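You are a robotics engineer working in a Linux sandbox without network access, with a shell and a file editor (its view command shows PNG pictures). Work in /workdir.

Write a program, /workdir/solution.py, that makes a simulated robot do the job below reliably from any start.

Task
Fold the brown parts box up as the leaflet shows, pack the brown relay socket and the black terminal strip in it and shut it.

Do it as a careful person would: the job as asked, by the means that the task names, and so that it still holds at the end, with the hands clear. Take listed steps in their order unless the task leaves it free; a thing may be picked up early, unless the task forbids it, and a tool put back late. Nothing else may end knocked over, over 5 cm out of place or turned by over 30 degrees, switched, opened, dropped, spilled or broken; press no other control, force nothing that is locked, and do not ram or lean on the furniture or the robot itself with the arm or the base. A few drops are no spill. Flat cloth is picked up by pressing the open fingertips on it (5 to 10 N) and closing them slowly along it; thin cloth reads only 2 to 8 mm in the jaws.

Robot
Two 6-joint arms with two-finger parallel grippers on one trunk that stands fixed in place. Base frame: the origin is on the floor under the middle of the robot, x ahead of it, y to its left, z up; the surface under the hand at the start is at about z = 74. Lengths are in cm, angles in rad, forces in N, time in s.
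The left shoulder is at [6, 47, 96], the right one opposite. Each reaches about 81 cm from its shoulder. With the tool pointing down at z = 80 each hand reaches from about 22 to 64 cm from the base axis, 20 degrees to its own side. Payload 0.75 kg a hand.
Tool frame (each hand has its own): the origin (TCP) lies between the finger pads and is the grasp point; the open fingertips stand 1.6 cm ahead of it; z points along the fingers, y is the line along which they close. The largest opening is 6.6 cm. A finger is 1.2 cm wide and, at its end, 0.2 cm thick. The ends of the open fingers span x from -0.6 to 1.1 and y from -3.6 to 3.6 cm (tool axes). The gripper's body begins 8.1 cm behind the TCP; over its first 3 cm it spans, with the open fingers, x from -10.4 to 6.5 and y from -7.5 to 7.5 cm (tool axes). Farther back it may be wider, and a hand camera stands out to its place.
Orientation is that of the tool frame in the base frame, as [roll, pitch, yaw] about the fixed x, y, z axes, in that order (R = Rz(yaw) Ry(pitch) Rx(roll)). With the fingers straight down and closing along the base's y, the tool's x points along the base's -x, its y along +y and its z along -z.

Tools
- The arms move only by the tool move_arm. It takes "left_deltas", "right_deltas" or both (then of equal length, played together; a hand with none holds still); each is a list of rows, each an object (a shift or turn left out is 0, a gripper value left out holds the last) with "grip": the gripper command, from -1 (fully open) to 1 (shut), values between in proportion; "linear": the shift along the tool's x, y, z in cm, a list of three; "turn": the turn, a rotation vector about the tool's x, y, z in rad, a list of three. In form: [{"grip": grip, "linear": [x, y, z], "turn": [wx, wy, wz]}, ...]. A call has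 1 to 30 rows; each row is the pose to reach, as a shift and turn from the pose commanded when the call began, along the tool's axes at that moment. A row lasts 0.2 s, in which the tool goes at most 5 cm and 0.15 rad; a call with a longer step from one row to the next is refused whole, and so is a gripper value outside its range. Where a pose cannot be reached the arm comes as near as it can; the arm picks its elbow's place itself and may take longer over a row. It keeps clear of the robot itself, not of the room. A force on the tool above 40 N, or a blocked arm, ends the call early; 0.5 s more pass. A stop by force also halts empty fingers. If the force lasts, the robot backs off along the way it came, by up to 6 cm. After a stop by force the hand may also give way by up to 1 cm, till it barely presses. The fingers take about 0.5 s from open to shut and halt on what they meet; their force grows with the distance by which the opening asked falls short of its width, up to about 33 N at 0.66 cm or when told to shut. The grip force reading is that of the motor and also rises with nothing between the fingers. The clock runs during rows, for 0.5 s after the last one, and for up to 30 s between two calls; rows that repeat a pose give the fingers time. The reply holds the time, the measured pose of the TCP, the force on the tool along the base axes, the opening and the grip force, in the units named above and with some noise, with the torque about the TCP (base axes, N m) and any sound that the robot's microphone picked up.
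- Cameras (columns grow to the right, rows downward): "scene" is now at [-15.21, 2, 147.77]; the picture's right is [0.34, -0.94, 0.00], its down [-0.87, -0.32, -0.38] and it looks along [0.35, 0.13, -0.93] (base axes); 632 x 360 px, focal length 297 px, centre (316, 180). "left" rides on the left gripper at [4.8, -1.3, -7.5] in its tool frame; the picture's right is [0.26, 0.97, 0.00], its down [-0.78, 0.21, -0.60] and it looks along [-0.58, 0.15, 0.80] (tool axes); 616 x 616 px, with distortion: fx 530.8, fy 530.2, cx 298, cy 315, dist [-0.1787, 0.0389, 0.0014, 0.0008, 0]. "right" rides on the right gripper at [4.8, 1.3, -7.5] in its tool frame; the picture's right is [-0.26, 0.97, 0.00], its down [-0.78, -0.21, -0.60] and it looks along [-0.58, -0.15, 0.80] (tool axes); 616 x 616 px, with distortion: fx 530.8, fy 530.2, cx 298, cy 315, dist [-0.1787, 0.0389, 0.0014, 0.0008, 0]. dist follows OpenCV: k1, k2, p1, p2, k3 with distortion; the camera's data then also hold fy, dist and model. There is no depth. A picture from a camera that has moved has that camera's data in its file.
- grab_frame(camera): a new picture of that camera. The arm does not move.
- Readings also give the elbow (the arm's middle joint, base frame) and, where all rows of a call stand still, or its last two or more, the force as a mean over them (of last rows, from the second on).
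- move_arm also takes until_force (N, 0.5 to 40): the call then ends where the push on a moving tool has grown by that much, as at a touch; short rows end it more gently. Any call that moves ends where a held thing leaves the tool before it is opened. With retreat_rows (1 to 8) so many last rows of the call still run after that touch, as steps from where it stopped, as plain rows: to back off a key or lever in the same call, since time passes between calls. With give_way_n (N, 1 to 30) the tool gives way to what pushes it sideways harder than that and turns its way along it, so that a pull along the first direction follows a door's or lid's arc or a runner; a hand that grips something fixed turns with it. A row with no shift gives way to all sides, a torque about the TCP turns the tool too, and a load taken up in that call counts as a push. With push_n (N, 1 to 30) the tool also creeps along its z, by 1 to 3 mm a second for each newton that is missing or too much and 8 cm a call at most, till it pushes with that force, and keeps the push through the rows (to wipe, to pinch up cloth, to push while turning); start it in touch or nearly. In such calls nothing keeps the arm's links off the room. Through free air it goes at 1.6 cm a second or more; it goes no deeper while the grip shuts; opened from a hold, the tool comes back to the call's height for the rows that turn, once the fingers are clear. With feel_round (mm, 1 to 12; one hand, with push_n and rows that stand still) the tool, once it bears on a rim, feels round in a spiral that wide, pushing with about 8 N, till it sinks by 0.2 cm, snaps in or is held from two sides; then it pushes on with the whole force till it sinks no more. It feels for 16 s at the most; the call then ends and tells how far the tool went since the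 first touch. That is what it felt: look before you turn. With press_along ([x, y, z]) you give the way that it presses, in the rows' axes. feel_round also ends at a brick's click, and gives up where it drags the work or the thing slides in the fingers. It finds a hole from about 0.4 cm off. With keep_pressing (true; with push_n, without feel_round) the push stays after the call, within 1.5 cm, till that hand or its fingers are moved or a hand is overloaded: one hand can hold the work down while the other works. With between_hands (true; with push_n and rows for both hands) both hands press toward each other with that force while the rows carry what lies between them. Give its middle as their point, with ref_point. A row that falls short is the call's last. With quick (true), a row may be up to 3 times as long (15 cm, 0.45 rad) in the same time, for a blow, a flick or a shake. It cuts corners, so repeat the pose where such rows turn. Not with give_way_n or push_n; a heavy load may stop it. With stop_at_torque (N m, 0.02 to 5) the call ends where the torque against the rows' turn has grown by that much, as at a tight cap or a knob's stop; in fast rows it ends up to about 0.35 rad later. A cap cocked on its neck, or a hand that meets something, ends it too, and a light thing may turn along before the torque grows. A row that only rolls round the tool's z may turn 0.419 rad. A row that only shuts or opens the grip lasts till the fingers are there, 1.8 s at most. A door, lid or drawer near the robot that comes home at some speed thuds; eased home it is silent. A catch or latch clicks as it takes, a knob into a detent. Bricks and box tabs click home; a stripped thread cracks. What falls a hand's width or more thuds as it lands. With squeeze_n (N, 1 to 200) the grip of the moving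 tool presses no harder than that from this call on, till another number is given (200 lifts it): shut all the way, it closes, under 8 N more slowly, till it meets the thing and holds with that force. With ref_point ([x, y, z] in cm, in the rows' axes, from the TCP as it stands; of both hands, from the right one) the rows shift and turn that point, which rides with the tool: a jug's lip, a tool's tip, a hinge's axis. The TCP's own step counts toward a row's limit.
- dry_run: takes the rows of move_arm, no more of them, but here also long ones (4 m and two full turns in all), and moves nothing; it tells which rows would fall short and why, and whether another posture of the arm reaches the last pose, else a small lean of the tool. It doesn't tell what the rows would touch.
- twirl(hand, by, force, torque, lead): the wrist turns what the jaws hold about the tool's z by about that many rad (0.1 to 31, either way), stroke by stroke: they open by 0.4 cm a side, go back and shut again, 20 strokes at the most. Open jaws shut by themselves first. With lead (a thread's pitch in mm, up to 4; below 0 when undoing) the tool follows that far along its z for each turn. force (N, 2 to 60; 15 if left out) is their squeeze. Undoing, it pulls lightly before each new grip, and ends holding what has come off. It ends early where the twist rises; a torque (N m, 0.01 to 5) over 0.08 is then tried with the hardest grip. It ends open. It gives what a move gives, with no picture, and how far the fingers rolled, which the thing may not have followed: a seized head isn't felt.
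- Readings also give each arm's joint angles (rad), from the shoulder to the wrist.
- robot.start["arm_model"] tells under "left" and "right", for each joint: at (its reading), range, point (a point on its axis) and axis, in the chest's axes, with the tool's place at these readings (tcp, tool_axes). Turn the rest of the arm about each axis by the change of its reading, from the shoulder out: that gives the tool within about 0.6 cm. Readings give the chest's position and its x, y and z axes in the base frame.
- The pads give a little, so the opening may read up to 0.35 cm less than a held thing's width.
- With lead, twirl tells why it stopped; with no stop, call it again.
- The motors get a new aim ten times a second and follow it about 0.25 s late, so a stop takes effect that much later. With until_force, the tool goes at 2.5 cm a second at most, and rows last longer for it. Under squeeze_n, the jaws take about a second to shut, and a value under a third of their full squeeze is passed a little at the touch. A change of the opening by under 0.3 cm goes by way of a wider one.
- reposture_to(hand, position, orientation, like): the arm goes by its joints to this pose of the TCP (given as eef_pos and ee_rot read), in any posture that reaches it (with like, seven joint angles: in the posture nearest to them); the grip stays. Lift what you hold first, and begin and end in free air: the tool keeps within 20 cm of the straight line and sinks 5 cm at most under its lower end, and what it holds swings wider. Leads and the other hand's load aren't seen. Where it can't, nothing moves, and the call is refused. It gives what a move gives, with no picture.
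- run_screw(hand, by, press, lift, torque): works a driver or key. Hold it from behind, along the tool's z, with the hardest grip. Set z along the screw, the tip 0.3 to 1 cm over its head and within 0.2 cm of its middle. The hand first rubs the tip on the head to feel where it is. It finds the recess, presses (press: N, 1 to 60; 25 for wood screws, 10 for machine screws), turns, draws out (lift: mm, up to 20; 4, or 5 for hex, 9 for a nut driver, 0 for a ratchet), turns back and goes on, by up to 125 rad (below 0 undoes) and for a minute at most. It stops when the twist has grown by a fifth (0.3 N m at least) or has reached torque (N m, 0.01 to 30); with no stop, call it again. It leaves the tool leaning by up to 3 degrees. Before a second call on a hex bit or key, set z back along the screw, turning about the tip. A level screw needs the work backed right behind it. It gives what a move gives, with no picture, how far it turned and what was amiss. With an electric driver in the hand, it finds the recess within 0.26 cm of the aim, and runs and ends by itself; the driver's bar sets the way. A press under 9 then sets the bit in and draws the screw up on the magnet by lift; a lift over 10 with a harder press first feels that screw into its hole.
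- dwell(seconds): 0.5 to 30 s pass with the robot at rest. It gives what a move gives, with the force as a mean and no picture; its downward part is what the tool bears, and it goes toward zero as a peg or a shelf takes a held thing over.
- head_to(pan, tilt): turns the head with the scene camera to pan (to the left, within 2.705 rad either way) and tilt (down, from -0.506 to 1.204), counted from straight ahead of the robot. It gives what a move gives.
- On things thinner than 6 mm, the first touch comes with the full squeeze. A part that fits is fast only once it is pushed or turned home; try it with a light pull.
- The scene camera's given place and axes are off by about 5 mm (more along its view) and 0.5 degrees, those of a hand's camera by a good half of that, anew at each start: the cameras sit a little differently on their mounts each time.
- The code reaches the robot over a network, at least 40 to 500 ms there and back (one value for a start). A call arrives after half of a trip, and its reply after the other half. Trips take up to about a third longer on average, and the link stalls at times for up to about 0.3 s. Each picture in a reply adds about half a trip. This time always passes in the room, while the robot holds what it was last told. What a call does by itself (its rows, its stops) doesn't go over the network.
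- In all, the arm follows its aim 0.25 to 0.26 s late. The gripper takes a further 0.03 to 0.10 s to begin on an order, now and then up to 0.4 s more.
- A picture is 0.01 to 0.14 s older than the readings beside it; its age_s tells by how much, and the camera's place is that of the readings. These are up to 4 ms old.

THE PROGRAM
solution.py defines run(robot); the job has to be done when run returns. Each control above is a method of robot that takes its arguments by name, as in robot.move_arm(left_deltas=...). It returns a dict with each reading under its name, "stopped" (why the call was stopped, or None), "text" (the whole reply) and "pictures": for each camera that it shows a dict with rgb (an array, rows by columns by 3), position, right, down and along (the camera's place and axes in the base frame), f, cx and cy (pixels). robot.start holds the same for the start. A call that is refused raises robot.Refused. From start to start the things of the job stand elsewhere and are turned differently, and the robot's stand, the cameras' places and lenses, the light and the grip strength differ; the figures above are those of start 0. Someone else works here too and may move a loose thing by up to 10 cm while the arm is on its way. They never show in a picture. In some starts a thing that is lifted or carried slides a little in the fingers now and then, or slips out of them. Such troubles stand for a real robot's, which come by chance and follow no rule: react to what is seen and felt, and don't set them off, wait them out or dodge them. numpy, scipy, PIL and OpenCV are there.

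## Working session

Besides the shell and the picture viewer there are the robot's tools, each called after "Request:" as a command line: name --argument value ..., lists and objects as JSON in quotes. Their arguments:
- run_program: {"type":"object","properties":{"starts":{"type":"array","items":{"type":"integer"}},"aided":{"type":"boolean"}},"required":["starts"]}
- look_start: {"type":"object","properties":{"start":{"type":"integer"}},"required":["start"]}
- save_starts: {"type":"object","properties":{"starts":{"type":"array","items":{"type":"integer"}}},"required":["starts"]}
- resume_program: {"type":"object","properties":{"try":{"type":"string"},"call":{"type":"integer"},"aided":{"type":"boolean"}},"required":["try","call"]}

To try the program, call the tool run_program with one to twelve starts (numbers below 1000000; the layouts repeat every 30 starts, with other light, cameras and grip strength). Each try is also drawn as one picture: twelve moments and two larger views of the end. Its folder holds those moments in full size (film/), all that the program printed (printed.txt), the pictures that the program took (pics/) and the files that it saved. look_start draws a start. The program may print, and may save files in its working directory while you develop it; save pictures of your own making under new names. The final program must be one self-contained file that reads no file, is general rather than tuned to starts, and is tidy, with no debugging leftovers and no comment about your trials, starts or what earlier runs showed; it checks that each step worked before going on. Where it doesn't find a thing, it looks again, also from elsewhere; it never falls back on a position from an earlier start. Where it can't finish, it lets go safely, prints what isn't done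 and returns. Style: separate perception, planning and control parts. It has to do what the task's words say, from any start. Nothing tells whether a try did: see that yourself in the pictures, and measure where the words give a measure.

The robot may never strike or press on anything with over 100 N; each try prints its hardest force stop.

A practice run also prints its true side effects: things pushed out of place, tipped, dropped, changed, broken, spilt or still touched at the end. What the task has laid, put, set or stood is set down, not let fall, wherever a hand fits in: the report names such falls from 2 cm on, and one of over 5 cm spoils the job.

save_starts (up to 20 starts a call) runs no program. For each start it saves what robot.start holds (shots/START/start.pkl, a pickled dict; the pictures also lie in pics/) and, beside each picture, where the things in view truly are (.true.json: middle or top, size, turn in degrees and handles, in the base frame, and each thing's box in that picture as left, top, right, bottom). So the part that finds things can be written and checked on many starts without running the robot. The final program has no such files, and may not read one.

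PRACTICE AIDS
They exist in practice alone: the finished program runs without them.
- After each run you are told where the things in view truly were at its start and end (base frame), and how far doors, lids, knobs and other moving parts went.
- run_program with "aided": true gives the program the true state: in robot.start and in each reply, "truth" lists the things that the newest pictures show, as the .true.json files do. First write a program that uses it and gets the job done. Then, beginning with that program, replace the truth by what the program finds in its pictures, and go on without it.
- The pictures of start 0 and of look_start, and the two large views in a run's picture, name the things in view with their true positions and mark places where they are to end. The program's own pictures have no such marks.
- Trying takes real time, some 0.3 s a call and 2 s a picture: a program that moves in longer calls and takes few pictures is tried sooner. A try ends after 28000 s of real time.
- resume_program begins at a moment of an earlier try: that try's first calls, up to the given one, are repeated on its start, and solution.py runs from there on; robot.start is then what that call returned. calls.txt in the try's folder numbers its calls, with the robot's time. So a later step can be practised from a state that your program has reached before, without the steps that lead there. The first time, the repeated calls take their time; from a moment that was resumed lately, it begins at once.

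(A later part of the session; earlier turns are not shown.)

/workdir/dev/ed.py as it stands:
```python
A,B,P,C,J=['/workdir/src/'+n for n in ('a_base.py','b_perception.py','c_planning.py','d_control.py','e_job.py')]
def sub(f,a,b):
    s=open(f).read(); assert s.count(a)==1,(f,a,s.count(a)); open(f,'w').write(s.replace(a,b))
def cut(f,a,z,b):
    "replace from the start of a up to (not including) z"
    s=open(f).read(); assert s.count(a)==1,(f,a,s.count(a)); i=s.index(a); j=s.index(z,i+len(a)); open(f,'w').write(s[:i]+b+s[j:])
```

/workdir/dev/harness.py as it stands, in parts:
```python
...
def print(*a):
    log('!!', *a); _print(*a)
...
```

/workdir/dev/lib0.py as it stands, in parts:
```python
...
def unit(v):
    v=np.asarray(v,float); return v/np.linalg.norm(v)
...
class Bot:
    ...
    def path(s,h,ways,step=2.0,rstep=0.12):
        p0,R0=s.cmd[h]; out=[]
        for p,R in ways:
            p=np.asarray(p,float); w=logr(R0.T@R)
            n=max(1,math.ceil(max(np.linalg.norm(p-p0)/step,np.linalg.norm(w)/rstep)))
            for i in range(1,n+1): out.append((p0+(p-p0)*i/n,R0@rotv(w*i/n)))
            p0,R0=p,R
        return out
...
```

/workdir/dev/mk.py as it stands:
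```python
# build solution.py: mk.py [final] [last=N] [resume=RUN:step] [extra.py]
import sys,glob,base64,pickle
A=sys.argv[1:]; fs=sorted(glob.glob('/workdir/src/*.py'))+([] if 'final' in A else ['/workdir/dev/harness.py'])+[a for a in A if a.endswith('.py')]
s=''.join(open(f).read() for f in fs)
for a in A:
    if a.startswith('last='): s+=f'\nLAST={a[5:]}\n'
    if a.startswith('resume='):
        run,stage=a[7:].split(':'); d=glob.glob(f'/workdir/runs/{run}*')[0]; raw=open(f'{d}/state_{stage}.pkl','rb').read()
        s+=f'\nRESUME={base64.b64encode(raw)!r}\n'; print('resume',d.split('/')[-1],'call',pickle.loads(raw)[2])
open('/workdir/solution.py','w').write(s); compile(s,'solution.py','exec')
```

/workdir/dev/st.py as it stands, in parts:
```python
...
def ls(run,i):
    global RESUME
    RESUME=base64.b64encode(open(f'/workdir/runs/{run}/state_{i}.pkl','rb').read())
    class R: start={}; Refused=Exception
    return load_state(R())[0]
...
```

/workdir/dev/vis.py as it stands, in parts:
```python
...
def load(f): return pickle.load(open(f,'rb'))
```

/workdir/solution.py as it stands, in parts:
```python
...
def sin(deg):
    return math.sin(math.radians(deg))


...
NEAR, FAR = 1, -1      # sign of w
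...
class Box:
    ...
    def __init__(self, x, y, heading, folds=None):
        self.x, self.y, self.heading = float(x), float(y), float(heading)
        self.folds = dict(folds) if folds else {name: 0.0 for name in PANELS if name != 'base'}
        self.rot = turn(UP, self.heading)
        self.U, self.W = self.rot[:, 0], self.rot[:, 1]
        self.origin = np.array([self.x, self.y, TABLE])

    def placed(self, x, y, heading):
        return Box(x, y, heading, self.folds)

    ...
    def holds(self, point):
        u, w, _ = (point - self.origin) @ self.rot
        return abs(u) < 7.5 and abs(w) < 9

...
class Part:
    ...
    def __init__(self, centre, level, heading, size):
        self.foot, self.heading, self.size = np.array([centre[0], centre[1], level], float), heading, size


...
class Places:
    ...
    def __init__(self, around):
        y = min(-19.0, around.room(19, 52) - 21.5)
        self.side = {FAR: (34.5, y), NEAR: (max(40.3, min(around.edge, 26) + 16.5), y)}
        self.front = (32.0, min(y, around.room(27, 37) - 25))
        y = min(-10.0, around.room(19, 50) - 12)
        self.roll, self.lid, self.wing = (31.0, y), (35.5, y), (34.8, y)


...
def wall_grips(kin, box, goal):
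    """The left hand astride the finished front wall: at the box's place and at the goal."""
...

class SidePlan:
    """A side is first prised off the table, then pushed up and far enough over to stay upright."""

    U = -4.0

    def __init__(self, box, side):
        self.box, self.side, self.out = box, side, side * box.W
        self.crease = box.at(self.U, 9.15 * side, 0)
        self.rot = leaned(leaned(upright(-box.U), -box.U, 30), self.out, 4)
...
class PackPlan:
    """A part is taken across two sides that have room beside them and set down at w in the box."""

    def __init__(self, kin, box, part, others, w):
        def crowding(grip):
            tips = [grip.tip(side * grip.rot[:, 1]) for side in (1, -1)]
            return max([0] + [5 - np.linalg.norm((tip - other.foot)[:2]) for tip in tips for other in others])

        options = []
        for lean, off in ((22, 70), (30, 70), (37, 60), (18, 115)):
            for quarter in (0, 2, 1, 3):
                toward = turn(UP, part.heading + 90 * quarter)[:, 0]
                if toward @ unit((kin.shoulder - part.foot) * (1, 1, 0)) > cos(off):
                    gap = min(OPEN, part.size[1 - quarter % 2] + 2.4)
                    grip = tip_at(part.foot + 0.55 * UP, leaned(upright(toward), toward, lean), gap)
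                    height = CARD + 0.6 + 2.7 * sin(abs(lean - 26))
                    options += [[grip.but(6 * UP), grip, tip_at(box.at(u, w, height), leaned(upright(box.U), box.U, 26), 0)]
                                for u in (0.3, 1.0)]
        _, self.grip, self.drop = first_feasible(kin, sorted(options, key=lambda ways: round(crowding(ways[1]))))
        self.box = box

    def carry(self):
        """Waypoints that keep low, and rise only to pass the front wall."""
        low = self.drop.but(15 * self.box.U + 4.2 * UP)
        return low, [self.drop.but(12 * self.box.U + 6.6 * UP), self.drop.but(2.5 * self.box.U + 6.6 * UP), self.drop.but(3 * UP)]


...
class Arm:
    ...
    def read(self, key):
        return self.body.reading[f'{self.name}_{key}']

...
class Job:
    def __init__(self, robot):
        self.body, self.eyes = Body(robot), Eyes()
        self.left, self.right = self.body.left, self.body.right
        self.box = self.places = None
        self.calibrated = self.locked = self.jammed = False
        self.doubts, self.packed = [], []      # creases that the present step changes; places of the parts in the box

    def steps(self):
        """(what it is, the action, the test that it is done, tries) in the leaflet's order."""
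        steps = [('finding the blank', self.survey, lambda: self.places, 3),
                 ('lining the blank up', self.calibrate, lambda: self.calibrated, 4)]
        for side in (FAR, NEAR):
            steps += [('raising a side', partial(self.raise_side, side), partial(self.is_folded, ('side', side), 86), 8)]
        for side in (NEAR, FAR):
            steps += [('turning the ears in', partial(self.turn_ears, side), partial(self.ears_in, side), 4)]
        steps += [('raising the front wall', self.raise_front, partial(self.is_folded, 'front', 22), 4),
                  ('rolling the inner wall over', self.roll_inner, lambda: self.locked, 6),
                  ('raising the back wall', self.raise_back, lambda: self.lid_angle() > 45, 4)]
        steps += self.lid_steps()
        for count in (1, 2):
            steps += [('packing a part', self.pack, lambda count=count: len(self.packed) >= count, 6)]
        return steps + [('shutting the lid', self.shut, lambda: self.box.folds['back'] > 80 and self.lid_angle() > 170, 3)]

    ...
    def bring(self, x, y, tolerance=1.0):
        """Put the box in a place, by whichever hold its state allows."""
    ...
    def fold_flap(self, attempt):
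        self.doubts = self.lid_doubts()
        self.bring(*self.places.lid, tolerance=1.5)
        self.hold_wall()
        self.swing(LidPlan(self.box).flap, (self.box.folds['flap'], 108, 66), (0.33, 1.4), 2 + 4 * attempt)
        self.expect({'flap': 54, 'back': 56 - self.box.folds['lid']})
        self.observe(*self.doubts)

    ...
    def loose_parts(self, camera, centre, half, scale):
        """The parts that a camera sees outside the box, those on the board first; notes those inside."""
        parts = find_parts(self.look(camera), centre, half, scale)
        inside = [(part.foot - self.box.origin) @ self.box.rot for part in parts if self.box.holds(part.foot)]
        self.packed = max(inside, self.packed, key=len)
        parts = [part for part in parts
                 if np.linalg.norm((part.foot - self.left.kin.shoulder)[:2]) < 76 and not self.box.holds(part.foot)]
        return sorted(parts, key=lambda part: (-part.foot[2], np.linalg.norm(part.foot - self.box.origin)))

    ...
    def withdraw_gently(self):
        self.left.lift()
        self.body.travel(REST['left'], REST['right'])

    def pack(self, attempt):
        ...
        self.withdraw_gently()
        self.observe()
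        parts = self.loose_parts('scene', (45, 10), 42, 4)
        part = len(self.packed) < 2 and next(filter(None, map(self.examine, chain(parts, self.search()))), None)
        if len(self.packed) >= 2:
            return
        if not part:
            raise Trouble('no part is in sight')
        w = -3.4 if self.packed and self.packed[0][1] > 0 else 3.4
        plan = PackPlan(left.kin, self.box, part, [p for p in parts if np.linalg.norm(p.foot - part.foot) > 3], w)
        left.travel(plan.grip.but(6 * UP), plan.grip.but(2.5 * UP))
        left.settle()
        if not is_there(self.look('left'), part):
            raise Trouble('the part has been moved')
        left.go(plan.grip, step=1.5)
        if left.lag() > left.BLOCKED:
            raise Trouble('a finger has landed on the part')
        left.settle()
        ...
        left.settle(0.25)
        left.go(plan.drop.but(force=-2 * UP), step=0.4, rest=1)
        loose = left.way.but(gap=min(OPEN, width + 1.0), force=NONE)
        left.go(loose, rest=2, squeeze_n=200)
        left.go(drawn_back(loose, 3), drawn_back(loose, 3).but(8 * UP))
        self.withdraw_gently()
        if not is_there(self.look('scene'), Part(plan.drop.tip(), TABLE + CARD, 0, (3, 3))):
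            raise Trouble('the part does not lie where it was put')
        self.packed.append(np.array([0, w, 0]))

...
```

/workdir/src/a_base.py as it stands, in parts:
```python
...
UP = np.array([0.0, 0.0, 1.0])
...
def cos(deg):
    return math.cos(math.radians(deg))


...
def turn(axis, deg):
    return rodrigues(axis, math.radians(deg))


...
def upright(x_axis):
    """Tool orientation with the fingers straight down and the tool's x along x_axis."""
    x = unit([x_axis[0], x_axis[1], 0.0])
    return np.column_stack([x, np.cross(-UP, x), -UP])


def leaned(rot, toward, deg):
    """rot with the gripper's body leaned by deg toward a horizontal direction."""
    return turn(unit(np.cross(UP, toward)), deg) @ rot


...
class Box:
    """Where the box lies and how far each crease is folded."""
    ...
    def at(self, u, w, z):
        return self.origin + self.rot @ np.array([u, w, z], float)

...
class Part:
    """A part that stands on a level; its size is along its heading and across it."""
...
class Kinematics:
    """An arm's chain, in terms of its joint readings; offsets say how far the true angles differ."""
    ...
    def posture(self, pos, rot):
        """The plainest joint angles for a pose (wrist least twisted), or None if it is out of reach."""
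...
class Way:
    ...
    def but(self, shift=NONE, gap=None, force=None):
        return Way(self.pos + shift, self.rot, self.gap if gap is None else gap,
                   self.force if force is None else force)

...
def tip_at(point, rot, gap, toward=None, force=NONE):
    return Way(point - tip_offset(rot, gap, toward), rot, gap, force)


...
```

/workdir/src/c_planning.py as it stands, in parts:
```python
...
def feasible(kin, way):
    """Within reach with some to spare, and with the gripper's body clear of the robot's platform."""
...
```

```bash
cd /workdir; cat > tmp/p2.py <<'E'
import sys; sys.path.insert(0,'/workdir/dev')
from st import *
s=pickle.load(open('/workdir/shots/126/start.pkl','rb'))
T=json.load(open('/workdir/shots/126/pics/000_scene.true.json')); T=T['things'] if isinstance(T,dict) else T
for t in T:
    if 'box ' not in t['name']: print({k:t[k] for k in t if k in('name','centre','yaw','size')})
kin=Kinematics(s['arm_model']['left']); print(kin.shoulder, s['chest position'] if 'chest position' in s else [k for k in s])
strip=[t for t in T if t['name']=='black terminal strip'][0]
part=Part((47.7,12.9),75.0,strip['yaw'],np.array([4.6,3.6]))
for lean, off in ((22, 70), (30, 70), (37, 60), (18, 115)):
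    for quarter in (0,2,1,3):
        toward = turn(UP, part.heading + 90 * quarter)[:, 0]
        c=toward @ unit((kin.shoulder - part.foot) * (1, 1, 0))
        if c>cos(off):
            grip = tip_at(part.foot + 0.55 * UP, leaned(upright(toward), toward, lean), 6)
            print(lean,quarter,round(np.degrees(np.arccos(c))),[(round(np.linalg.norm(w.pos-20*w.rot[:,2]-kin.shoulder),1),bool(feasible(kin,w))) for w in (grip.but(6*UP),grip)])
for h in (88,90,91.5):
  b=Box(35,-12.4,h)
  print(h,[(round(np.linalg.norm(way.pos-20*way.rot[:,2]-kin.shoulder),2),bool(feasible(kin,way))) for way in [tip_at(b.at(u,-3.4,1.1),leaned(upright(b.U),b.U,26),0) for u in (0.3,1.0)]])
b=Box(35,-12.4,91.5)
for dy in np.arange(0,-4,-0.5):
    way=tip_at(b.at(1+dy,-3.4,1.1),leaned(upright(b.U),b.U,26),0); q=kin.posture(way.pos,way.rot)
    print(dy,round(np.linalg.norm(way.pos-20*way.rot[:,2]-kin.shoulder),2),q, kin.limits[1])
E
python3 tmp/p2.py; grep -n "pack" runs/063_start36/log.txt | head; cat dev/dry.py
```

```text
{'name': 'brown parts box', 'centre': [43.2, -24.5, 74.1], 'size': [18.3, 15.3, 0.3], 'yaw': -165.0}
{'name': 'brown relay socket', 'centre': [39.6, 6.3, 75.9], 'size': [4.7, 5.4, 1.8], 'yaw': 136.0}
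{'name': 'black terminal strip', 'centre': [47.7, 12.9, 75.9], 'size': [5.0, 3.5, 1.8], 'yaw': -149.0}
{'name': 'order board', 'centre': [43.8, 9.9, 74.5], 'size': [11.0, 21.0, 1.0], 'yaw': 131.0}
[ 6. 47. 96.] [0.03, -0.0, 96.0]
22 3 20 [(np.float64(46.9), True), (np.float64(46.6), True)]
30 3 20 [(np.float64(44.3), True), (np.float64(44.1), True)]
37 3 20 [(np.float64(42.2), True), (np.float64(42.2), True)]
18 0 70 [(np.float64(52.4), True), (np.float64(52.1), True)]
18 2 110 [(np.float64(56.7), True), (np.float64(56.4), True)]
18 3 20 [(np.float64(48.3), True), (np.float64(47.9), True)]
88 [(np.float64(59.77), False), (np.float64(59.2), False)]
90 [(np.float64(59.49), False), (np.float64(58.9), True)]
91.5 [(np.float64(59.28), False), (np.float64(58.69), True)]
0.0 58.69 [ 0.99  1.15  0.7   0.29  0.92 -0.69] [-1.82  1.22]
-0.5 59.11 [ 1.    1.18  0.64  0.28  0.95 -0.67] [-1.82  1.22]
-1.0 59.54 [ 1.    1.22  0.57  0.28  0.98 -0.65] [-1.82  1.22]
-1.5 59.97 None [-1.82  1.22]
-2.0 60.4 None [-1.82  1.22]
-2.5 60.83 None [-1.82  1.22]
-3.0 61.26 None [-1.82  1.22]
-3.5 61.69 None [-1.82  1.22]
59:== 12 packing a part call 277 t673
60:#280 t680 pack (35.4+0.44,-12.0-0.11,91-0.9) 
64:== 13 packing a part call 295 t705
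65:#297 t710 pack (35.1+0.44,-11.8-0.17,92-0.9) 
# offline stand-in: arm follows exactly; catches crashes, unreachable poses, near collisions
import sys,pickle,json,numpy as np,os,io,contextlib
src=open('/workdir/solution.py').read(); G={'__name__':'sol'}; exec(src,G); G['RESUME']=None
from scipy.spatial.transform import Rotation as Rot
G['Arm'].STIFFNESS=G['Arm'].STIFFNESS*1e6; G['Arm'].FRICTION=G['Arm'].SAG=G['Arm'].LOAD_FRICTION=np.zeros(6)
n=sys.argv[1]; os.makedirs('/workdir/tmp/dry',exist_ok=True); os.chdir('/workdir/tmp/dry')
BOX={'rail':((-2,2),(-7.5,7.5),(-10.5,-7.8)),'motor':((-2.6,2.6),(-3.4,3.4),(-23,-10.5)),'cam':((4,6.5),(0.1,2.5),(-9.4,-7)),'stalk':((2,5),(0,1.8),(-10.2,-8.8)),'d405':((-11,-7),(-2.5,2.5),(-14,-9.4)),'brk':((-7,-2.5),(-1.5,1.5),(-14.5,-12))}
def grid(b): return np.stack(np.meshgrid(*[np.linspace(a,c,max(2,int((c-a)/1.5)+1)) for a,c in b]),-1).reshape(-1,3)
PTS={k:grid(b) for k,b in BOX.items()}; NAMES=np.concatenate([[k]*len(v) for k,v in PTS.items()]); ALL=np.vstack(list(PTS.values()))
def fing(g):
    return np.array([[x,s*y,1.6-d] for d in np.arange(0,9.5,1.0) for s in(1,-1) for x in(-.15-.41*min(d,7),.7+.26*min(d,7)) for y in(g/2+.07*d,g/2+.2+.43*min(d,6))])
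def sdf(P,b):
    b=np.array(b); d=np.abs(P-b.mean(1))-(b[:,1]-b[:,0])/2; return np.linalg.norm(np.maximum(d,0),axis=1)+np.minimum(d.max(1),0)
def LINE():
    f=sys._getframe()
    while f:
        if f.f_code.co_name in vars(G['Job']) and isinstance(f.f_locals.get('self'),G['Job']): return '['+src.split('\n')[f.f_lineno-1].strip()[:50]+']'
        f=f.f_back
FOOT=float(os.environ.get('FOOT',52))
class Fake:
    class Refused(Exception): pass
    def __init__(s):
        s.start=pickle.load(open(f'/workdir/shots/{n}/start.pkl','rb'))
        T={t['name']:t for c in('scene','right','left') for t in json.load(open(f'/workdir/shots/{n}/pics/000_{c}.true.json'))['things']}
        s.start['truth']=list(T.values()); s.cur=dict(s.start); s.K={h:G['Kinematics'](s.start['arm_model'][h]) for h in('left','right')}; s.calls=0
        s.st={h:(np.array(s.cur[h+'_eef_pos']),Rot.from_euler('xyz',s.cur[h+'_ee_rot']).as_matrix(),6.6,np.array(s.cur[h+'_joint angles'])[G['JOINTS']]) for h in s.K}
    def check(s,hs):
        out={}
        def note(k,d,names):
            i=d.argmin(); k=k+':'+names[i]
            if d[i]<out.get(k,9): out[k]=d[i]
        W={}
        for h,(p,R,g,q) in s.st.items():
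            F=fing(g); J=s.K[h].chain(q)[3]; arm=np.linspace(J[3]+(J[3]-J[4])*1.5,J[4],12)
            W[h]=(np.vstack([np.vstack([ALL*[1,1 if h=='right' else -1,1],F])@R.T+p,arm]),np.r_[NAMES,['finger']*len(F),['arm']*12],np.r_[np.zeros(len(ALL)+len(F)),np.full(12,3.5)])
        for h in hs:
            P,N,r=W[h]; o='left' if h=='right' else 'right'; p,R,g,q=s.st[o]; Q=(P-p)@R*[1,1 if o=='right' else -1,1]; nf=N!='finger'
            for k,b in BOX.items(): note(f'{h[0]}~{k}',sdf(Q,b)-r,N)
            note(f'{h[0]}~fing',np.linalg.norm(P[:,None]-W[o][0][W[o][1]=='finger'],axis=2).min(1)-r,N)
            note(f'{h[0]}~arm',np.linalg.norm(P[:,None]-W[o][0][W[o][1]=='arm'],axis=2).min(1)-r-3.5,N)
            note(h[0]+'~plat',sdf(P,((-50,17.5),(-70,70),(78,84)))-r,N); note(h[0]+'~table',(P[:,2]-74-r)[nf],N[nf])
            note(h[0]+'~leaf',np.where(P[:,2]<102,(FOOT+(P[:,2]-74)*19.3/26.5-P[:,0])*.81,9)-r,N)
            for k in('brown relay socket','black terminal strip'):
                if k in T and 'pack' not in G['where'](): note(h[0]+'~part',sdf(P-[*T[k]['centre'][:2],0],((-2.7,2.7),(-2.7,2.7),(74,76.8)))-r,N)
            job=G.get('JOB')
            if job and job.box:
                for k,(rot,sh) in job.box.frames().items():
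                    if abs(rot[2,2])>0.999 and sh[2]<74.3: continue
                    O=np.array(G['PANELS'][k][3]); b=((O[:,0].min(),O[:,0].max()),(O[:,1].min(),O[:,1].max()),(-.15,.15))
                    note(f'{h[0]}~{G["short"](k)}',(sdf((P-sh)@rot,b)-r)[nf],N[nf])
        return out
    def move_arm(s,**kw):
        s.cur=dict(s.cur,left_wrist_force=[0,0,20],right_wrist_force=[0,0,20],text='click'*('close_wall' in G['where']()),stopped=None); s.calls+=1; hs=[h for h in s.K if h+'_deltas' in kw]; S0=dict(s.st); worst={}
        for i in range(len(kw[hs[0]+'_deltas'])):
            for h in hs:
                r=kw[h+'_deltas'][i]; p0,R0=S0[h][:2]; pp,RR,_,q=s.st[h]
                p=p0+R0@r['linear'];R=R0@G['exp_rot'](r['turn']); q,ok=s.K[h].inverse(p,R,q)
                assert i<30 and np.linalg.norm(p-pp)<=5 and np.linalg.norm(G['log_rot'](RR.T@R))<=0.15,('step',np.linalg.norm(p-pp))
                s.st[h]=(p,R,(1-r['grip'])*3.3,q)
            for k,v in s.check(hs).items(): worst[k]=min(v,worst.get(k,9))
        for h in hs:
            p,R,g,q=s.st[h]; s.cur[h+'_eef_pos']=list(p);s.cur[h+'_ee_rot']=list(Rot.from_matrix(R).as_euler('xyz'));s.cur[h+'_joint angles']=list(np.insert(q,2,0)); s.cur[h+'_finger_gap']=max(round(g,2),{'prise':5.5,'pack':4.6}.get(G['where']().split('<')[0],0))
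        bad=sorted([(v,k) for k,v in worst.items() if v<float(os.environ.get('TOL',1.5))])[:4]
        if bad:
            print('!!',s.calls,G['where'](),LINE(),' '.join(f'{k}={v:.1f}' for v,k in bad))
        s.cur['t']=round(s.cur['t']+0.2*(i+1)+0.65,1); return s.cur
    def grab_frame(s,camera): return dict(s.start,t=s.cur['t'])
    def reposture_to(s,**k): return dict(s.cur,text='',stopped=None)
    def head_to(s,**k): return dict(s.cur,text='')
    def dwell(s,seconds): s.cur=dict(s.cur,t=s.cur['t']+seconds); return s.cur
f=Fake(); G['FAKE']=True; OUT=[]
G['dump_state']=lambda j:b''; G['log']=lambda *a: print(*a); G['_print']=lambda *a:None; G['keep']=lambda i:None
Job=G['Job']; T={t['name']:t for t in f.start['truth']}; np_=np
def survey(self,attempt):
    self.doubts=[]; v=self.eyes.view('scene',f.start['pictures']['scene']); self.box=self.body.robot.true_box(); self.places=G['Places'](G['Surroundings'](v,self.box)); self.body.travel(G['REST']['left'],G['REST']['right'])
    if self.places.roll[1]<-10 or self.places.front[1]<-19: print('!!',vars(self.places))
Job.survey=survey; Job.look=lambda s,c:None; G['agreement']=lambda *a:(1,100); G['Eyes'].calibrate=lambda s,b,v:(print('!! views',len(v)) if len(v)<16 else 0,b)[1]
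P0=G['Places']; G['Surroundings0']=G['Surroundings']
cal0=Job.calibrate
def cal(self,a):
    p=self.places; G['Surroundings']=lambda *a:None; G['Places']=lambda *a:p; cal0(self,a)
Job.calibrate=cal; G['is_there']=lambda *a:True
PARTS=[G['Part'](T[k]['centre'],75,T[k]['yaw']+o,np.array(z)) for k,o,z in(('brown relay socket',90,(5.2,4.6)),('black terminal strip',0,(4.8,3))) if k in T]
G['find_parts']=lambda v,c,*a:PARTS[len(G['JOB'].packed):] or PARTS
o=io.StringIO()
try:
    with contextlib.redirect_stdout(o): G['run'](f)
    end=f"dry end t {f.cur['t']} calls {f.calls}"
except Exception:
    import traceback; end=''.join(l for l in traceback.format_exc().splitlines(True) if 'File' in l or not l.startswith(' '))[-600:]
print('\n'.join(l for l in o.getvalue().split('\n') if l.startswith('!!') or len(sys.argv)>2)); print(end)
```

```bash
cd /workdir; cat > tmp/e1.py <<'E'
exec(open('/workdir/dev/ed.py').read())
sub(C,"self.roll, self.lid, self.wing = (31.0, y), (35.5, y), (34.8, y)","self.roll, self.lid, self.wing, self.pack = (31.0, y), (35.5, y), (34.8, y), (32.0, y)")
sub(C,'''class SidePlan:''','''def berth(box, u, side, z):
    """The left hand where it sets a part down in the near or the far half of the box."""
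    return tip_at(box.at(u, 3.4 * side, z), leaned(upright(box.U), box.U, 26), 0)


class SidePlan:''')
sub(C,"and set down at w in the box.","and set down in one half of the box.")
sub(C,"def __init__(self, kin, box, part, others, w):","def __init__(self, kin, box, part, others, half):")
sub(C,'''                    options += [[grip.but(6 * UP), grip, tip_at(box.at(u, w, height), leaned(upright(box.U), box.U, 26), 0)]
                                for u in (0.3, 1.0)]''','''                    options += [[grip.but(6 * UP), grip, berth(box, u, half, height)] for u in (0.3, 1.0)]''')
sub(J,'''        self.bring(*self.places.lid, tolerance=1.5)
        self.withdraw_gently()
''','''        if not all(feasible(left.kin, berth(self.box, 0.3, half, 1)) for half in (NEAR, FAR)):
            self.bring(*self.places.pack)
        self.withdraw_gently()
''')
sub(J,"w = -3.4 if self.packed and self.packed[0][1] > 0 else 3.4","half = FAR if self.packed and self.packed[0] > 0 else NEAR")
sub(J,"part.foot) > 3], w)","part.foot) > 3], half)")
sub(J,"self.packed.append(np.array([0, w, 0]))","self.packed.append(half)")
sub(J,"inside = [(part.foot - self.box.origin) @ self.box.rot for part in parts if self.box.holds(part.foot)]","inside = [np.sign((part.foot - self.box.origin) @ self.box.W) for part in parts if self.box.holds(part.foot)]")
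sub(J,"half = FAR if self.packed and self.packed[0] > 0 else NEAR","half = FAR if NEAR in self.packed else NEAR")
sub(J,"places of the parts in the box","halves of the box that hold a part")
E
python3 tmp/e1.py; python3 dev/mk.py final; diff old/final_b.py solution.py
cat > tmp/p3.py <<'E'
import sys; sys.path.insert(0,'/workdir/dev')
from st import *
import collections
job=ls('063_start36',12); k=job.left.kin; rng=np.random.default_rng(0)
for y in (-10,-12.5,-13.5):
  for name,x,tol in (('lid',35.5,1.5),('pack',32,1.0)):
    c=collections.Counter()
    for i in range(40):
        a=rng.uniform(0,360); b=job.box.placed(x+tol*cos(a),y+tol*sin(a),90+3*tol*rng.choice([-1,1]))
        gate=all(feasible(k,berth(b,0.3,h,1)) for h in (1,-1))
        can=all(any(feasible(k,berth(b,u,h,1.1)) for u in (0.3,1)) for h in (1,-1))
        try: wall_grips(k,b,b.placed(67.5-x,y,90)); g=True
        except Trouble: g=False
        c['gate',gate,'can',can,'carry',g]+=1
    print(y,name,dict(c))
E
python3 tmp/p3.py
```

```text
Traceback (most recent call last):
  File "/workdir/tmp/e1.py", line 2, in <module>
    sub(C,"self.roll, self.lid, self.wing = (31.0, y), (35.5, y), (34.8, y)","self.roll, self.lid, self.wing, self.pack = (31.0, y), (35.5, y), (34.8, y), (32.0, y)")
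    ~~~^^^^^^^^^^^^^^^^^^^^^^^^^^^^^^^^^^^^^^^^^^^^^^^^^^^^^^^^^^^^^^^^^^^^^^^^^^^^^^^^^^^^^^^^^^^^^^^^^^^^^^^^^^^^^^^^^^^^^^^^^^^^^^^^^^^^^^^^^^^^^^^^^^^^^^^^^^^^^^^
  File "<string>", line 3, in sub
AssertionError: ('/workdir/src/d_control.py', 'self.roll, self.lid, self.wing = (31.0, y), (35.5, y), (34.8, y)', 0)
Traceback (most recent call last):
  File "/workdir/tmp/p3.py", line 10, in <module>
    gate=all(feasible(k,berth(b,0.3,h,1)) for h in (1,-1))
  File "/workdir/tmp/p3.py", line 10, in <genexpr>
    gate=all(feasible(k,berth(b,0.3,h,1)) for h in (1,-1))
                        ^^^^^
NameError: name 'berth' is not defined
```

```bash
cd /workdir; head -22 runs/066_start34/log.txt | cut -c1-330; head -30 runs/066_start34/moves.txt | cut -c1-200; cat runs/070_start138/printed.txt; head -50 runs/070_start138/calls.txt | tr '\n' ';'
```

```text
== 0 finding the blank call 2 t2
== 1 lining the blank up call 5 t6
#7 t12 confirm<drag (31.4-0.69,-14.9+0.31,71-0.1) 
  >>[15] drag<bring stopped in row 4 (right hand): the force on the tool passed its limit at 40 N (the readings are from after the stop); the commanded pose is now the measured one
!! lining the blank up: a move ended early: stopped in row 4 (right hand): the force on the tool passed its limit at 40 N (the readings are from after the stop); the commanded pose is now the measured one
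#24 t36 review (31.7-0.70,-14.9+0.31,71+0.5) 
#26 t41 confirm<drag (31.7-0.68,-14.9+0.33,71+0.6) 
#35 t53 drag<bring (36.0-0.62,-18.5+0.29,87+0.6) 
#37 t56 drag<bring (35.0-0.64,-19.4+0.27,90-0.3) 
#39 t58 bring<calibrate (35.0-0.67,-19.3+0.24,90-0.1) 
#41 t62 calibrate (35.0-0.67,-19.3+0.23,90-0.2) 
   scene [0.27 0.1  0.45] [0.38 0.15 0.05] []
   left [-0.26  0.01 -0.17] [-0.   -0.03 -0.08] [ 0.29  0.08 -0.43 -0.13 -0.    4.83]
   right [ 0.07  0.01 -0.12] [-0.11  0.07  0.07] [ 0.95  0.24 -0.24 -2.21 -0.31  1.85]
#74 t120 calibrated (35.0-0.04,-19.3-0.24,90-0.3) 
   {'side': {-1: (34.5, -19.0), 1: (40.3, -19.0)}, 'front': (32.0, -19.0), 'roll': (31.0, -10.0), 'lid': (35.5, -10.0)}
== 2 raising a side call 74 t120
#77 t127 confirm<prise+r (35.0-0.04,-19.3-0.23,90-0.2) 
#90 t150 confirm<raise_side+r (34.6+0.01,-19.4-0.16,88+0.5) sF9-1
#102 t182 raise_side+r (34.2+0.04,-19.2-0.21,87-0.4) sF94-0 eFf-40+1 eFb-37-2
== 3 raising a side call 102 t182
#106 t190 confirm<take (34.2-0.01,-19.1-0.22,87-0.3) 
4 survey l tip[25.8 44.9 98.4] e[ 0.05 -0.09 -0.05] r[ 0.   0.2 -0.2] F[1.5, -1.0, 1.3] g6.58 f0.0
4 survey r tip[ 25.8 -46.9  98.4] e[ 0.08  0.07 -0.04] r[-0.1 -0.1  0. ] F[2.7, 1.6, 1.8] g6.6 f0.2
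6 drag<bring l tip[35.9  0.9 81.1] e[-0.21 -0.1  -0.2 ] r[-0.  -0.1 -0.4] F[-4.2, 5.9, 0.5] g0.92 f0.1
6 drag<bring r tip[ 25.3 -29.9  81.1] e[-0.15 -0.22 -0.2 ] r[-0.2  0.4  0.3] F[-0.9, 0.5, 1.6] g0.98 f0.0
8 drag<bring l tip[35.8  0.9 76.1] e[-0.29 -0.06 -0.21] r[ 0.1  0.2 -0.4] F[0.4, -0.5, 1.9] g0.92 f0.0
9 drag<bring l tip[35.6  1.3 74.3] e[-0.45  0.29 -0.79] r[ 0.9  0.6 -0.4] F[0.2, -0.9, 5.3] g0.92 f0.0
10 drag<bring l tip[35.7  1.3 74.3] e[-0.44  0.28 -0.01] r[ 0.9  0.5 -0.4] F[-2.9, 5.2, 18.8] g0.92 f0.1
11 drag<bring r tip[ 25.3 -29.9  76.2] e[-0.15 -0.2  -0.14] r[-0.1  0.3  0.3] F[0.1, -0.1, 1.1] g0.98 f0.0
12 drag<bring r tip[ 25.1 -30.1  74.8] e[-0.33 -0.37 -0.34] r[-0.4  0.5  0.3] F[2.3, 1.1, -1.4] g0.98 f0.1
13 drag<bring r tip[ 24.9 -30.2  74.4] e[-0.52 -0.46 -0.36] r[-0.7  0.8  0.6] F[-0.2, -0.8, 4.5] g0.98 f0.0
14 drag<bring r tip[ 24.9 -30.2  74.4] e[-0.52 -0.46 -0.03] r[-0.8  0.7  0.6] F[-2.5, -3.8, 22.1] g0.95 f0.1
17 drag<bring l tip[35.8  1.  74.3] e[-0.    0.04  0.03] r[ 0.1  0.  -0. ] F[0.0, 1.1, 0.2] g0.92 f0.0
17 drag<bring r tip[ 25.7 -30.4  74.4] e[-0.02 -0.   -0.  ] r[-0.1  0.1 -0. ] F[-1.2, -0.5, 0.6] g1.06 f0.1
18 withdraw r tip[ 25.7 -30.5  74.4] e[ 0.01 -0.05  0.01] r[-0.1  0.1 -0.1] F[-1.0, -1.7, -0.2] g2.23 f0.0
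19 back_off<withdraw r tip[ 22.8 -32.9  87.9] e[ 0.04 -0.05 -0.07] r[ 0.2 -0.   0.1] F[1.4, 0.7, -0.4] g2.26 f0.1
20 withdraw r tip[ 25.7 -46.8  98.4] e[-0.03  0.16 -0.  ] r[ 0.   0.1 -0.1] F[0.0, -0.4, -2.1] g6.56 f0.1
21 withdraw l tip[35.8  1.  74.4] e[0.   0.01 0.08] r[ 0. -0. -0.] F[-1.9, 1.2, -0.8] g2.11 f0.0
22 back_off<withdraw l tip[31.3  7.9 87.9] e[-0.03  0.02 -0.08] r[ 0.1 -0.2 -0.2] F[3.5, -3.9, -1.3] g2.11 f0.0
23 withdraw l tip[25.7 44.9 98.4] e[ 0.   -0.13 -0.03] r[ 0.2  0.3 -0.2] F[2.7, -0.3, 1.0] g6.55 f0.1
25 drag<bring l tip[36.1  0.9 81.4] e[-0.12 -0.19  0.08] r[ 0.  -0.2 -0.5] F[-4.5, 5.8, -0.1] g0.91 f0.0
25 drag<bring r tip[ 25.6 -29.7  81.1] e[-0.27  0.05 -0.25] r[-0.3  0.2 -0.2] F[0.9, -0.4, 0.3] g1.05 f0.0
27 drag<bring l tip[36.2  0.9 76.3] e[-0.09 -0.16  0.01] r[ 0.3 -0.1 -0.5] F[0.9, -0.9, 1.7] g0.91 f0.1
28 drag<bring l tip[35.9  1.3 74.3] e[-0.33  0.23 -0.81] r[ 0.8  0.3 -0.5] F[4.3, -4.7, 8.8] g0.91 f0.0
29 drag<bring l tip[35.9  1.3 74.3] e[-0.31  0.21 -0.02] r[ 1.   0.4 -0.5] F[-5.7, 8.9, 19.6] g0.91 f0.0
30 drag<bring r tip[ 25.6 -29.7  76.2] e[-0.29  0.04 -0.07] r[-0.3  0.2 -0. ] F[0.1, 0.7, 1.3] g1.05 f0.1
31 drag<bring r tip[ 25.4 -30.   74.7] e[-0.55 -0.18 -0.36] r[-0.6  0.5  0. ] F[0.9, 1.6, -2.6] g1.05 f0.0
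32 drag<bring r tip[ 25.3 -30.1  74.4] e[-0.59 -0.29 -0.32] r[-0.7  0.7  0.2] F[0.0, -1.6, 9.6] g1.05 f0.1
33 drag<bring r tip[ 25.3 -30.1  74.4] e[-0.59 -0.29 -0.02] r[-0.7  0.7  0.2] F[-2.2, -3.5, 20.0] g1.04 f0.0
34 drag<bring l tip[35.  -2.4 74.3] e[ 0.51  0.15 -0.  ] r[-0.3 -0.1  0.7] F[1.5, -2.4, 11.5] g0.96 f1.2
34 drag<bring r tip[ 34.4 -35.   74.4] e[-0.03  0.02 -0.04] r[-0.2  0.3  0.4] F[-3.9, -0.3, 13.5] g1.06 f0.7
lining the blank up: a move ended early: stopped in row 4 (left hand): the force on the tool passed its limit at 40 N (the readings are from after the stop); the commanded pose is now the measured one
lining the blank up: the left hand cannot reach
The box is folded, packed and shut.
1 1.0 s reposture_to;2 2.0 s reposture_to;3 3.5 s head_to;4 7.5 s move_arm;5 7.9 s grab_frame;6 12.6 s move_arm;7 13.0 s grab_frame;8 14.6 s move_arm;9 16.7 s move_arm;10 17.8 s move_arm;11 19.1 s move_arm;12 21.2 s move_arm;13 22.3 s move_arm;14 23.4 s move_arm;15 25.0 s move_arm;16 26.1 s reposture_to;17 27.2 s reposture_to;18 28.5 s move_arm;19 30.4 s move_arm;20 33.2 s move_arm;21 34.4 s move_arm;22 36.4 s move_arm;23 39.7 s move_arm;24 40.1 s grab_frame;25 44.5 s move_arm;26 44.8 s grab_frame;27 46.4 s move_arm;28 48.6 s move_arm;29 49.7 s move_arm;30 51.0 s move_arm;31 53.1 s move_arm;32 54.2 s move_arm;33 55.3 s move_arm;34 59.6 s move_arm;35 60.0 s grab_frame;36 61.4 s move_arm;37 63.3 s move_arm;38 65.4 s move_arm;39 66.7 s move_arm;40 68.8 s move_arm;41 73.0 s move_arm;42 73.4 s grab_frame;43 78.5 s move_arm;44 78.9 s grab_frame;45 80.5 s move_arm;46 82.6 s move_arm;47 83.7 s move_arm;48 85.0 s move_arm;49 87.1 s move_arm;50 88.2 s move_arm;
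```

```bash
cd /workdir; cat dev/ed.py; sed -i 's/^sub(C,/sub(P,/' tmp/e1.py; python3 tmp/e1.py && python3 dev/mk.py final; diff old/final_b.py solution.py; python3 tmp/p3.py; grep -H "lining" runs/06[6-9]*/printed.txt runs/070*/printed.txt | cut -c1-150
```

```text
A,B,P,C,J=['/workdir/src/'+n for n in ('a_base.py','b_perception.py','c_planning.py','d_control.py','e_job.py')]
def sub(f,a,b):
    s=open(f).read(); assert s.count(a)==1,(f,a,s.count(a)); open(f,'w').write(s.replace(a,b))
def cut(f,a,z,b):
    "replace from the start of a up to (not including) z"
    s=open(f).read(); assert s.count(a)==1,(f,a,s.count(a)); i=s.index(a); j=s.index(z,i+len(a)); open(f,'w').write(s[:i]+b+s[j:])
730c730
<         self.roll, self.lid, self.wing = (31.0, y), (35.5, y), (34.8, y)
---
>         self.roll, self.lid, self.wing, self.pack = (31.0, y), (35.5, y), (34.8, y), (32.0, y)
843a844,848
> def berth(box, u, side, z):
>     """The left hand where it sets a part down in the near or the far half of the box."""
>     return tip_at(box.at(u, 3.4 * side, z), leaned(upright(box.U), box.U, 26), 0)
> 
> 
1078c1083
<     """A part is taken across two sides that have room beside them and set down at w in the box."""
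---
>     """A part is taken across two sides that have room beside them and set down in one half of the box."""
1080c1085
<     def __init__(self, kin, box, part, others, w):
---
>     def __init__(self, kin, box, part, others, half):
1093,1094c1098
<                     options += [[grip.but(6 * UP), grip, tip_at(box.at(u, w, height), leaned(upright(box.U), box.U, 26), 0)]
<                                 for u in (0.3, 1.0)]
---
>                     options += [[grip.but(6 * UP), grip, berth(box, u, half, height)] for u in (0.3, 1.0)]
1329c1333
<         self.doubts, self.packed = [], []      # creases that the present step changes; places of the parts in the box
---
>         self.doubts, self.packed = [], []      # creases that the present step changes; halves of the box that hold a part
1750c1754
<         inside = [(part.foot - self.box.origin) @ self.box.rot for part in parts if self.box.holds(part.foot)]
---
>         inside = [np.sign((part.foot - self.box.origin) @ self.box.W) for part in parts if self.box.holds(part.foot)]
1780c1784,1785
<         self.bring(*self.places.lid, tolerance=1.5)
---
>         if not all(feasible(left.kin, berth(self.box, 0.3, half, 1)) for half in (NEAR, FAR)):
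>             self.bring(*self.places.pack)
1789,1790c1794,1795
<         w = -3.4 if self.packed and self.packed[0][1] > 0 else 3.4
<         plan = PackPlan(left.kin, self.box, part, [p for p in parts if np.linalg.norm(p.foot - part.foot) > 3], w)
---
>         half = FAR if NEAR in self.packed else NEAR
>         plan = PackPlan(left.kin, self.box, part, [p for p in parts if np.linalg.norm(p.foot - part.foot) > 3], half)
1818c1823
<         self.packed.append(np.array([0, w, 0]))
---
>         self.packed.append(half)
-10 lid {('gate', True, 'can', True, 'carry', True): 33, ('gate', False, 'can', True, 'carry', True): 4, ('gate', False, 'can', False, 'carry', True): 3}
-10 pack {('gate', True, 'can', True, 'carry', True): 40}
-12.5 lid {('gate', False, 'can', True, 'carry', True): 6, ('gate', False, 'can', False, 'carry', True): 27, ('gate', True, 'can', True, 'carry', True): 7}
-12.5 pack {('gate', True, 'can', True, 'carry', True): 32, ('gate', False, 'can', True, 'carry', True): 8}
-13.5 lid {('gate', False, 'can', False, 'carry', True): 26, ('gate', False, 'can', False, 'carry', False): 9, ('gate', False, 'can', True, 'carry', True): 2, ('gate', True, 'can', True, 'carry', True): 3}
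-13.5 pack {('gate', False, 'can', True, 'carry', True): 11, ('gate', True, 'can', True, 'carry', True): 21, ('gate', False, 'can', False, 'carry', True): 8}
runs/066_start34/printed.txt:lining the blank up: a move ended early: stopped in row 4 (right hand): the force on the tool passed its limit at 40 N (t
runs/067_start106/printed.txt:lining the blank up: a move ended early: out of reach
runs/067_start108/printed.txt:lining the blank up: the left hand cannot reach
runs/068_start116/printed.txt:lining the blank up: a move ended early: out of reach
runs/070_start136/printed.txt:lining the blank up: a move ended early: out of reach
runs/070_start138/printed.txt:lining the blank up: a move ended early: stopped in row 4 (left hand): the force on the tool passed its limit at 40 N (t
runs/070_start138/printed.txt:lining the blank up: the left hand cannot reach
runs/070_start146/printed.txt:lining the blank up: a move ended early: out of reach
```

```bash
cd /workdir; cat > tmp/e2.py <<'E'
exec(open('/workdir/dev/ed.py').read())
sub(J,"lambda: self.calibrated, 4)]","lambda: self.calibrated, 6)]")
sub(P,"def berth(box, u, side, z):","def berth(box, u, half, z):")
sub(P,"box.at(u, 3.4 * side, z)","box.at(u, 3.4 * half, z)")
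E
python3 tmp/e2.py; python3 dev/mk.py; for n in 6 1; do TOL=0.7 python3 dev/dry.py $n | cut -c1-220; done; python3 dev/mk.py final; cp solution.py old/final_c.py; cp -r src old/src13; python3 -m pyflakes solution.py 2>&1 | head; tail -15 solution.py
```

```text
!! {'side': {-1: (34.5, -21.5), 1: (40.3, -21.5)}, 'front': (32.0, -21.5), 'roll': (31.0, -12.0), 'lid': (35.5, -12.0), 'wing': (34.8, -12.0), 'pack': (32.0, -12.0)}
!! 74 hold<turn_ears [arm.press(way, force)] l~part:cam=0.6
!! 100 turn_ears [arm.go(*plan.leave())] r~d405:rail=0.5
!! 152 swing<fold_wing [arm.go(*[at(a, gaps[0]) for a in arc(begin, top)])] r~fl:rail=0.0
!! 153 swing<fold_wing [arm.go(*[at(a, gaps[1]) for a in arc(top, end)])] r~fl:rail=0.0
!! 158 swing<fold_wing [arm.go(*[at(a, gaps[0]) for a in arc(begin, top)])] r~fl:rail=0.0
!! 159 swing<fold_wing [arm.go(*[at(a, gaps[1]) for a in arc(top, end)])] r~fl:rail=0.0
!! 213 lower_lid<shut [right.go(*plan.raise_back(), step=1)] r~li:brk=-0.1 r~li:d405=-0.1 r~li:rail=-0.1 r~li:stalk=-0.1
!! 214 lower_lid<shut [right.go(*plan.lower_lid(), step=0.5)] r~fl:arm=-0.3 r~li:motor=-0.1 r~fl:motor=-0.1 r~li:rail=-0.1
!! DONE
dry end t 660.2 calls 225
!! 100 turn_ears [arm.go(*plan.leave())] r~d405:rail=0.5
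!! 152 swing<fold_wing [arm.go(*[at(a, gaps[0]) for a in arc(begin, top)])] r~fl:rail=0.0
!! 153 swing<fold_wing [arm.go(*[at(a, gaps[1]) for a in arc(top, end)])] r~fl:rail=0.0
!! 158 swing<fold_wing [arm.go(*[at(a, gaps[0]) for a in arc(begin, top)])] r~fl:rail=0.0
!! 159 swing<fold_wing [arm.go(*[at(a, gaps[1]) for a in arc(top, end)])] r~fl:rail=0.0
!! 202 lower_lid<shut [right.go(*plan.raise_back(), step=1)] r~li:brk=-0.1 r~li:d405=-0.1 r~li:rail=-0.1 r~li:stalk=-0.1
!! 203 lower_lid<shut [right.go(*plan.lower_lid(), step=0.5)] r~fl:arm=-0.3 r~li:motor=-0.1 r~fl:motor=-0.1 r~li:rail=-0.1
!! DONE
dry end t 638.1 calls 214
python3.13: No module named pyflakes
        self.body.wait(4)
        self.observe(*self.doubts)


def run(robot):
    job = Job(robot)
    steps = job.steps()
    for index, step in enumerate(steps):
        try:
            job.work(*step)
        except (Trouble, robot.Refused):
            job.withdraw()
            print('Not done:', ', '.join(dict.fromkeys(what for what, *_ in steps[index:])))
            return
    print('The box is folded, packed and shut.')
```

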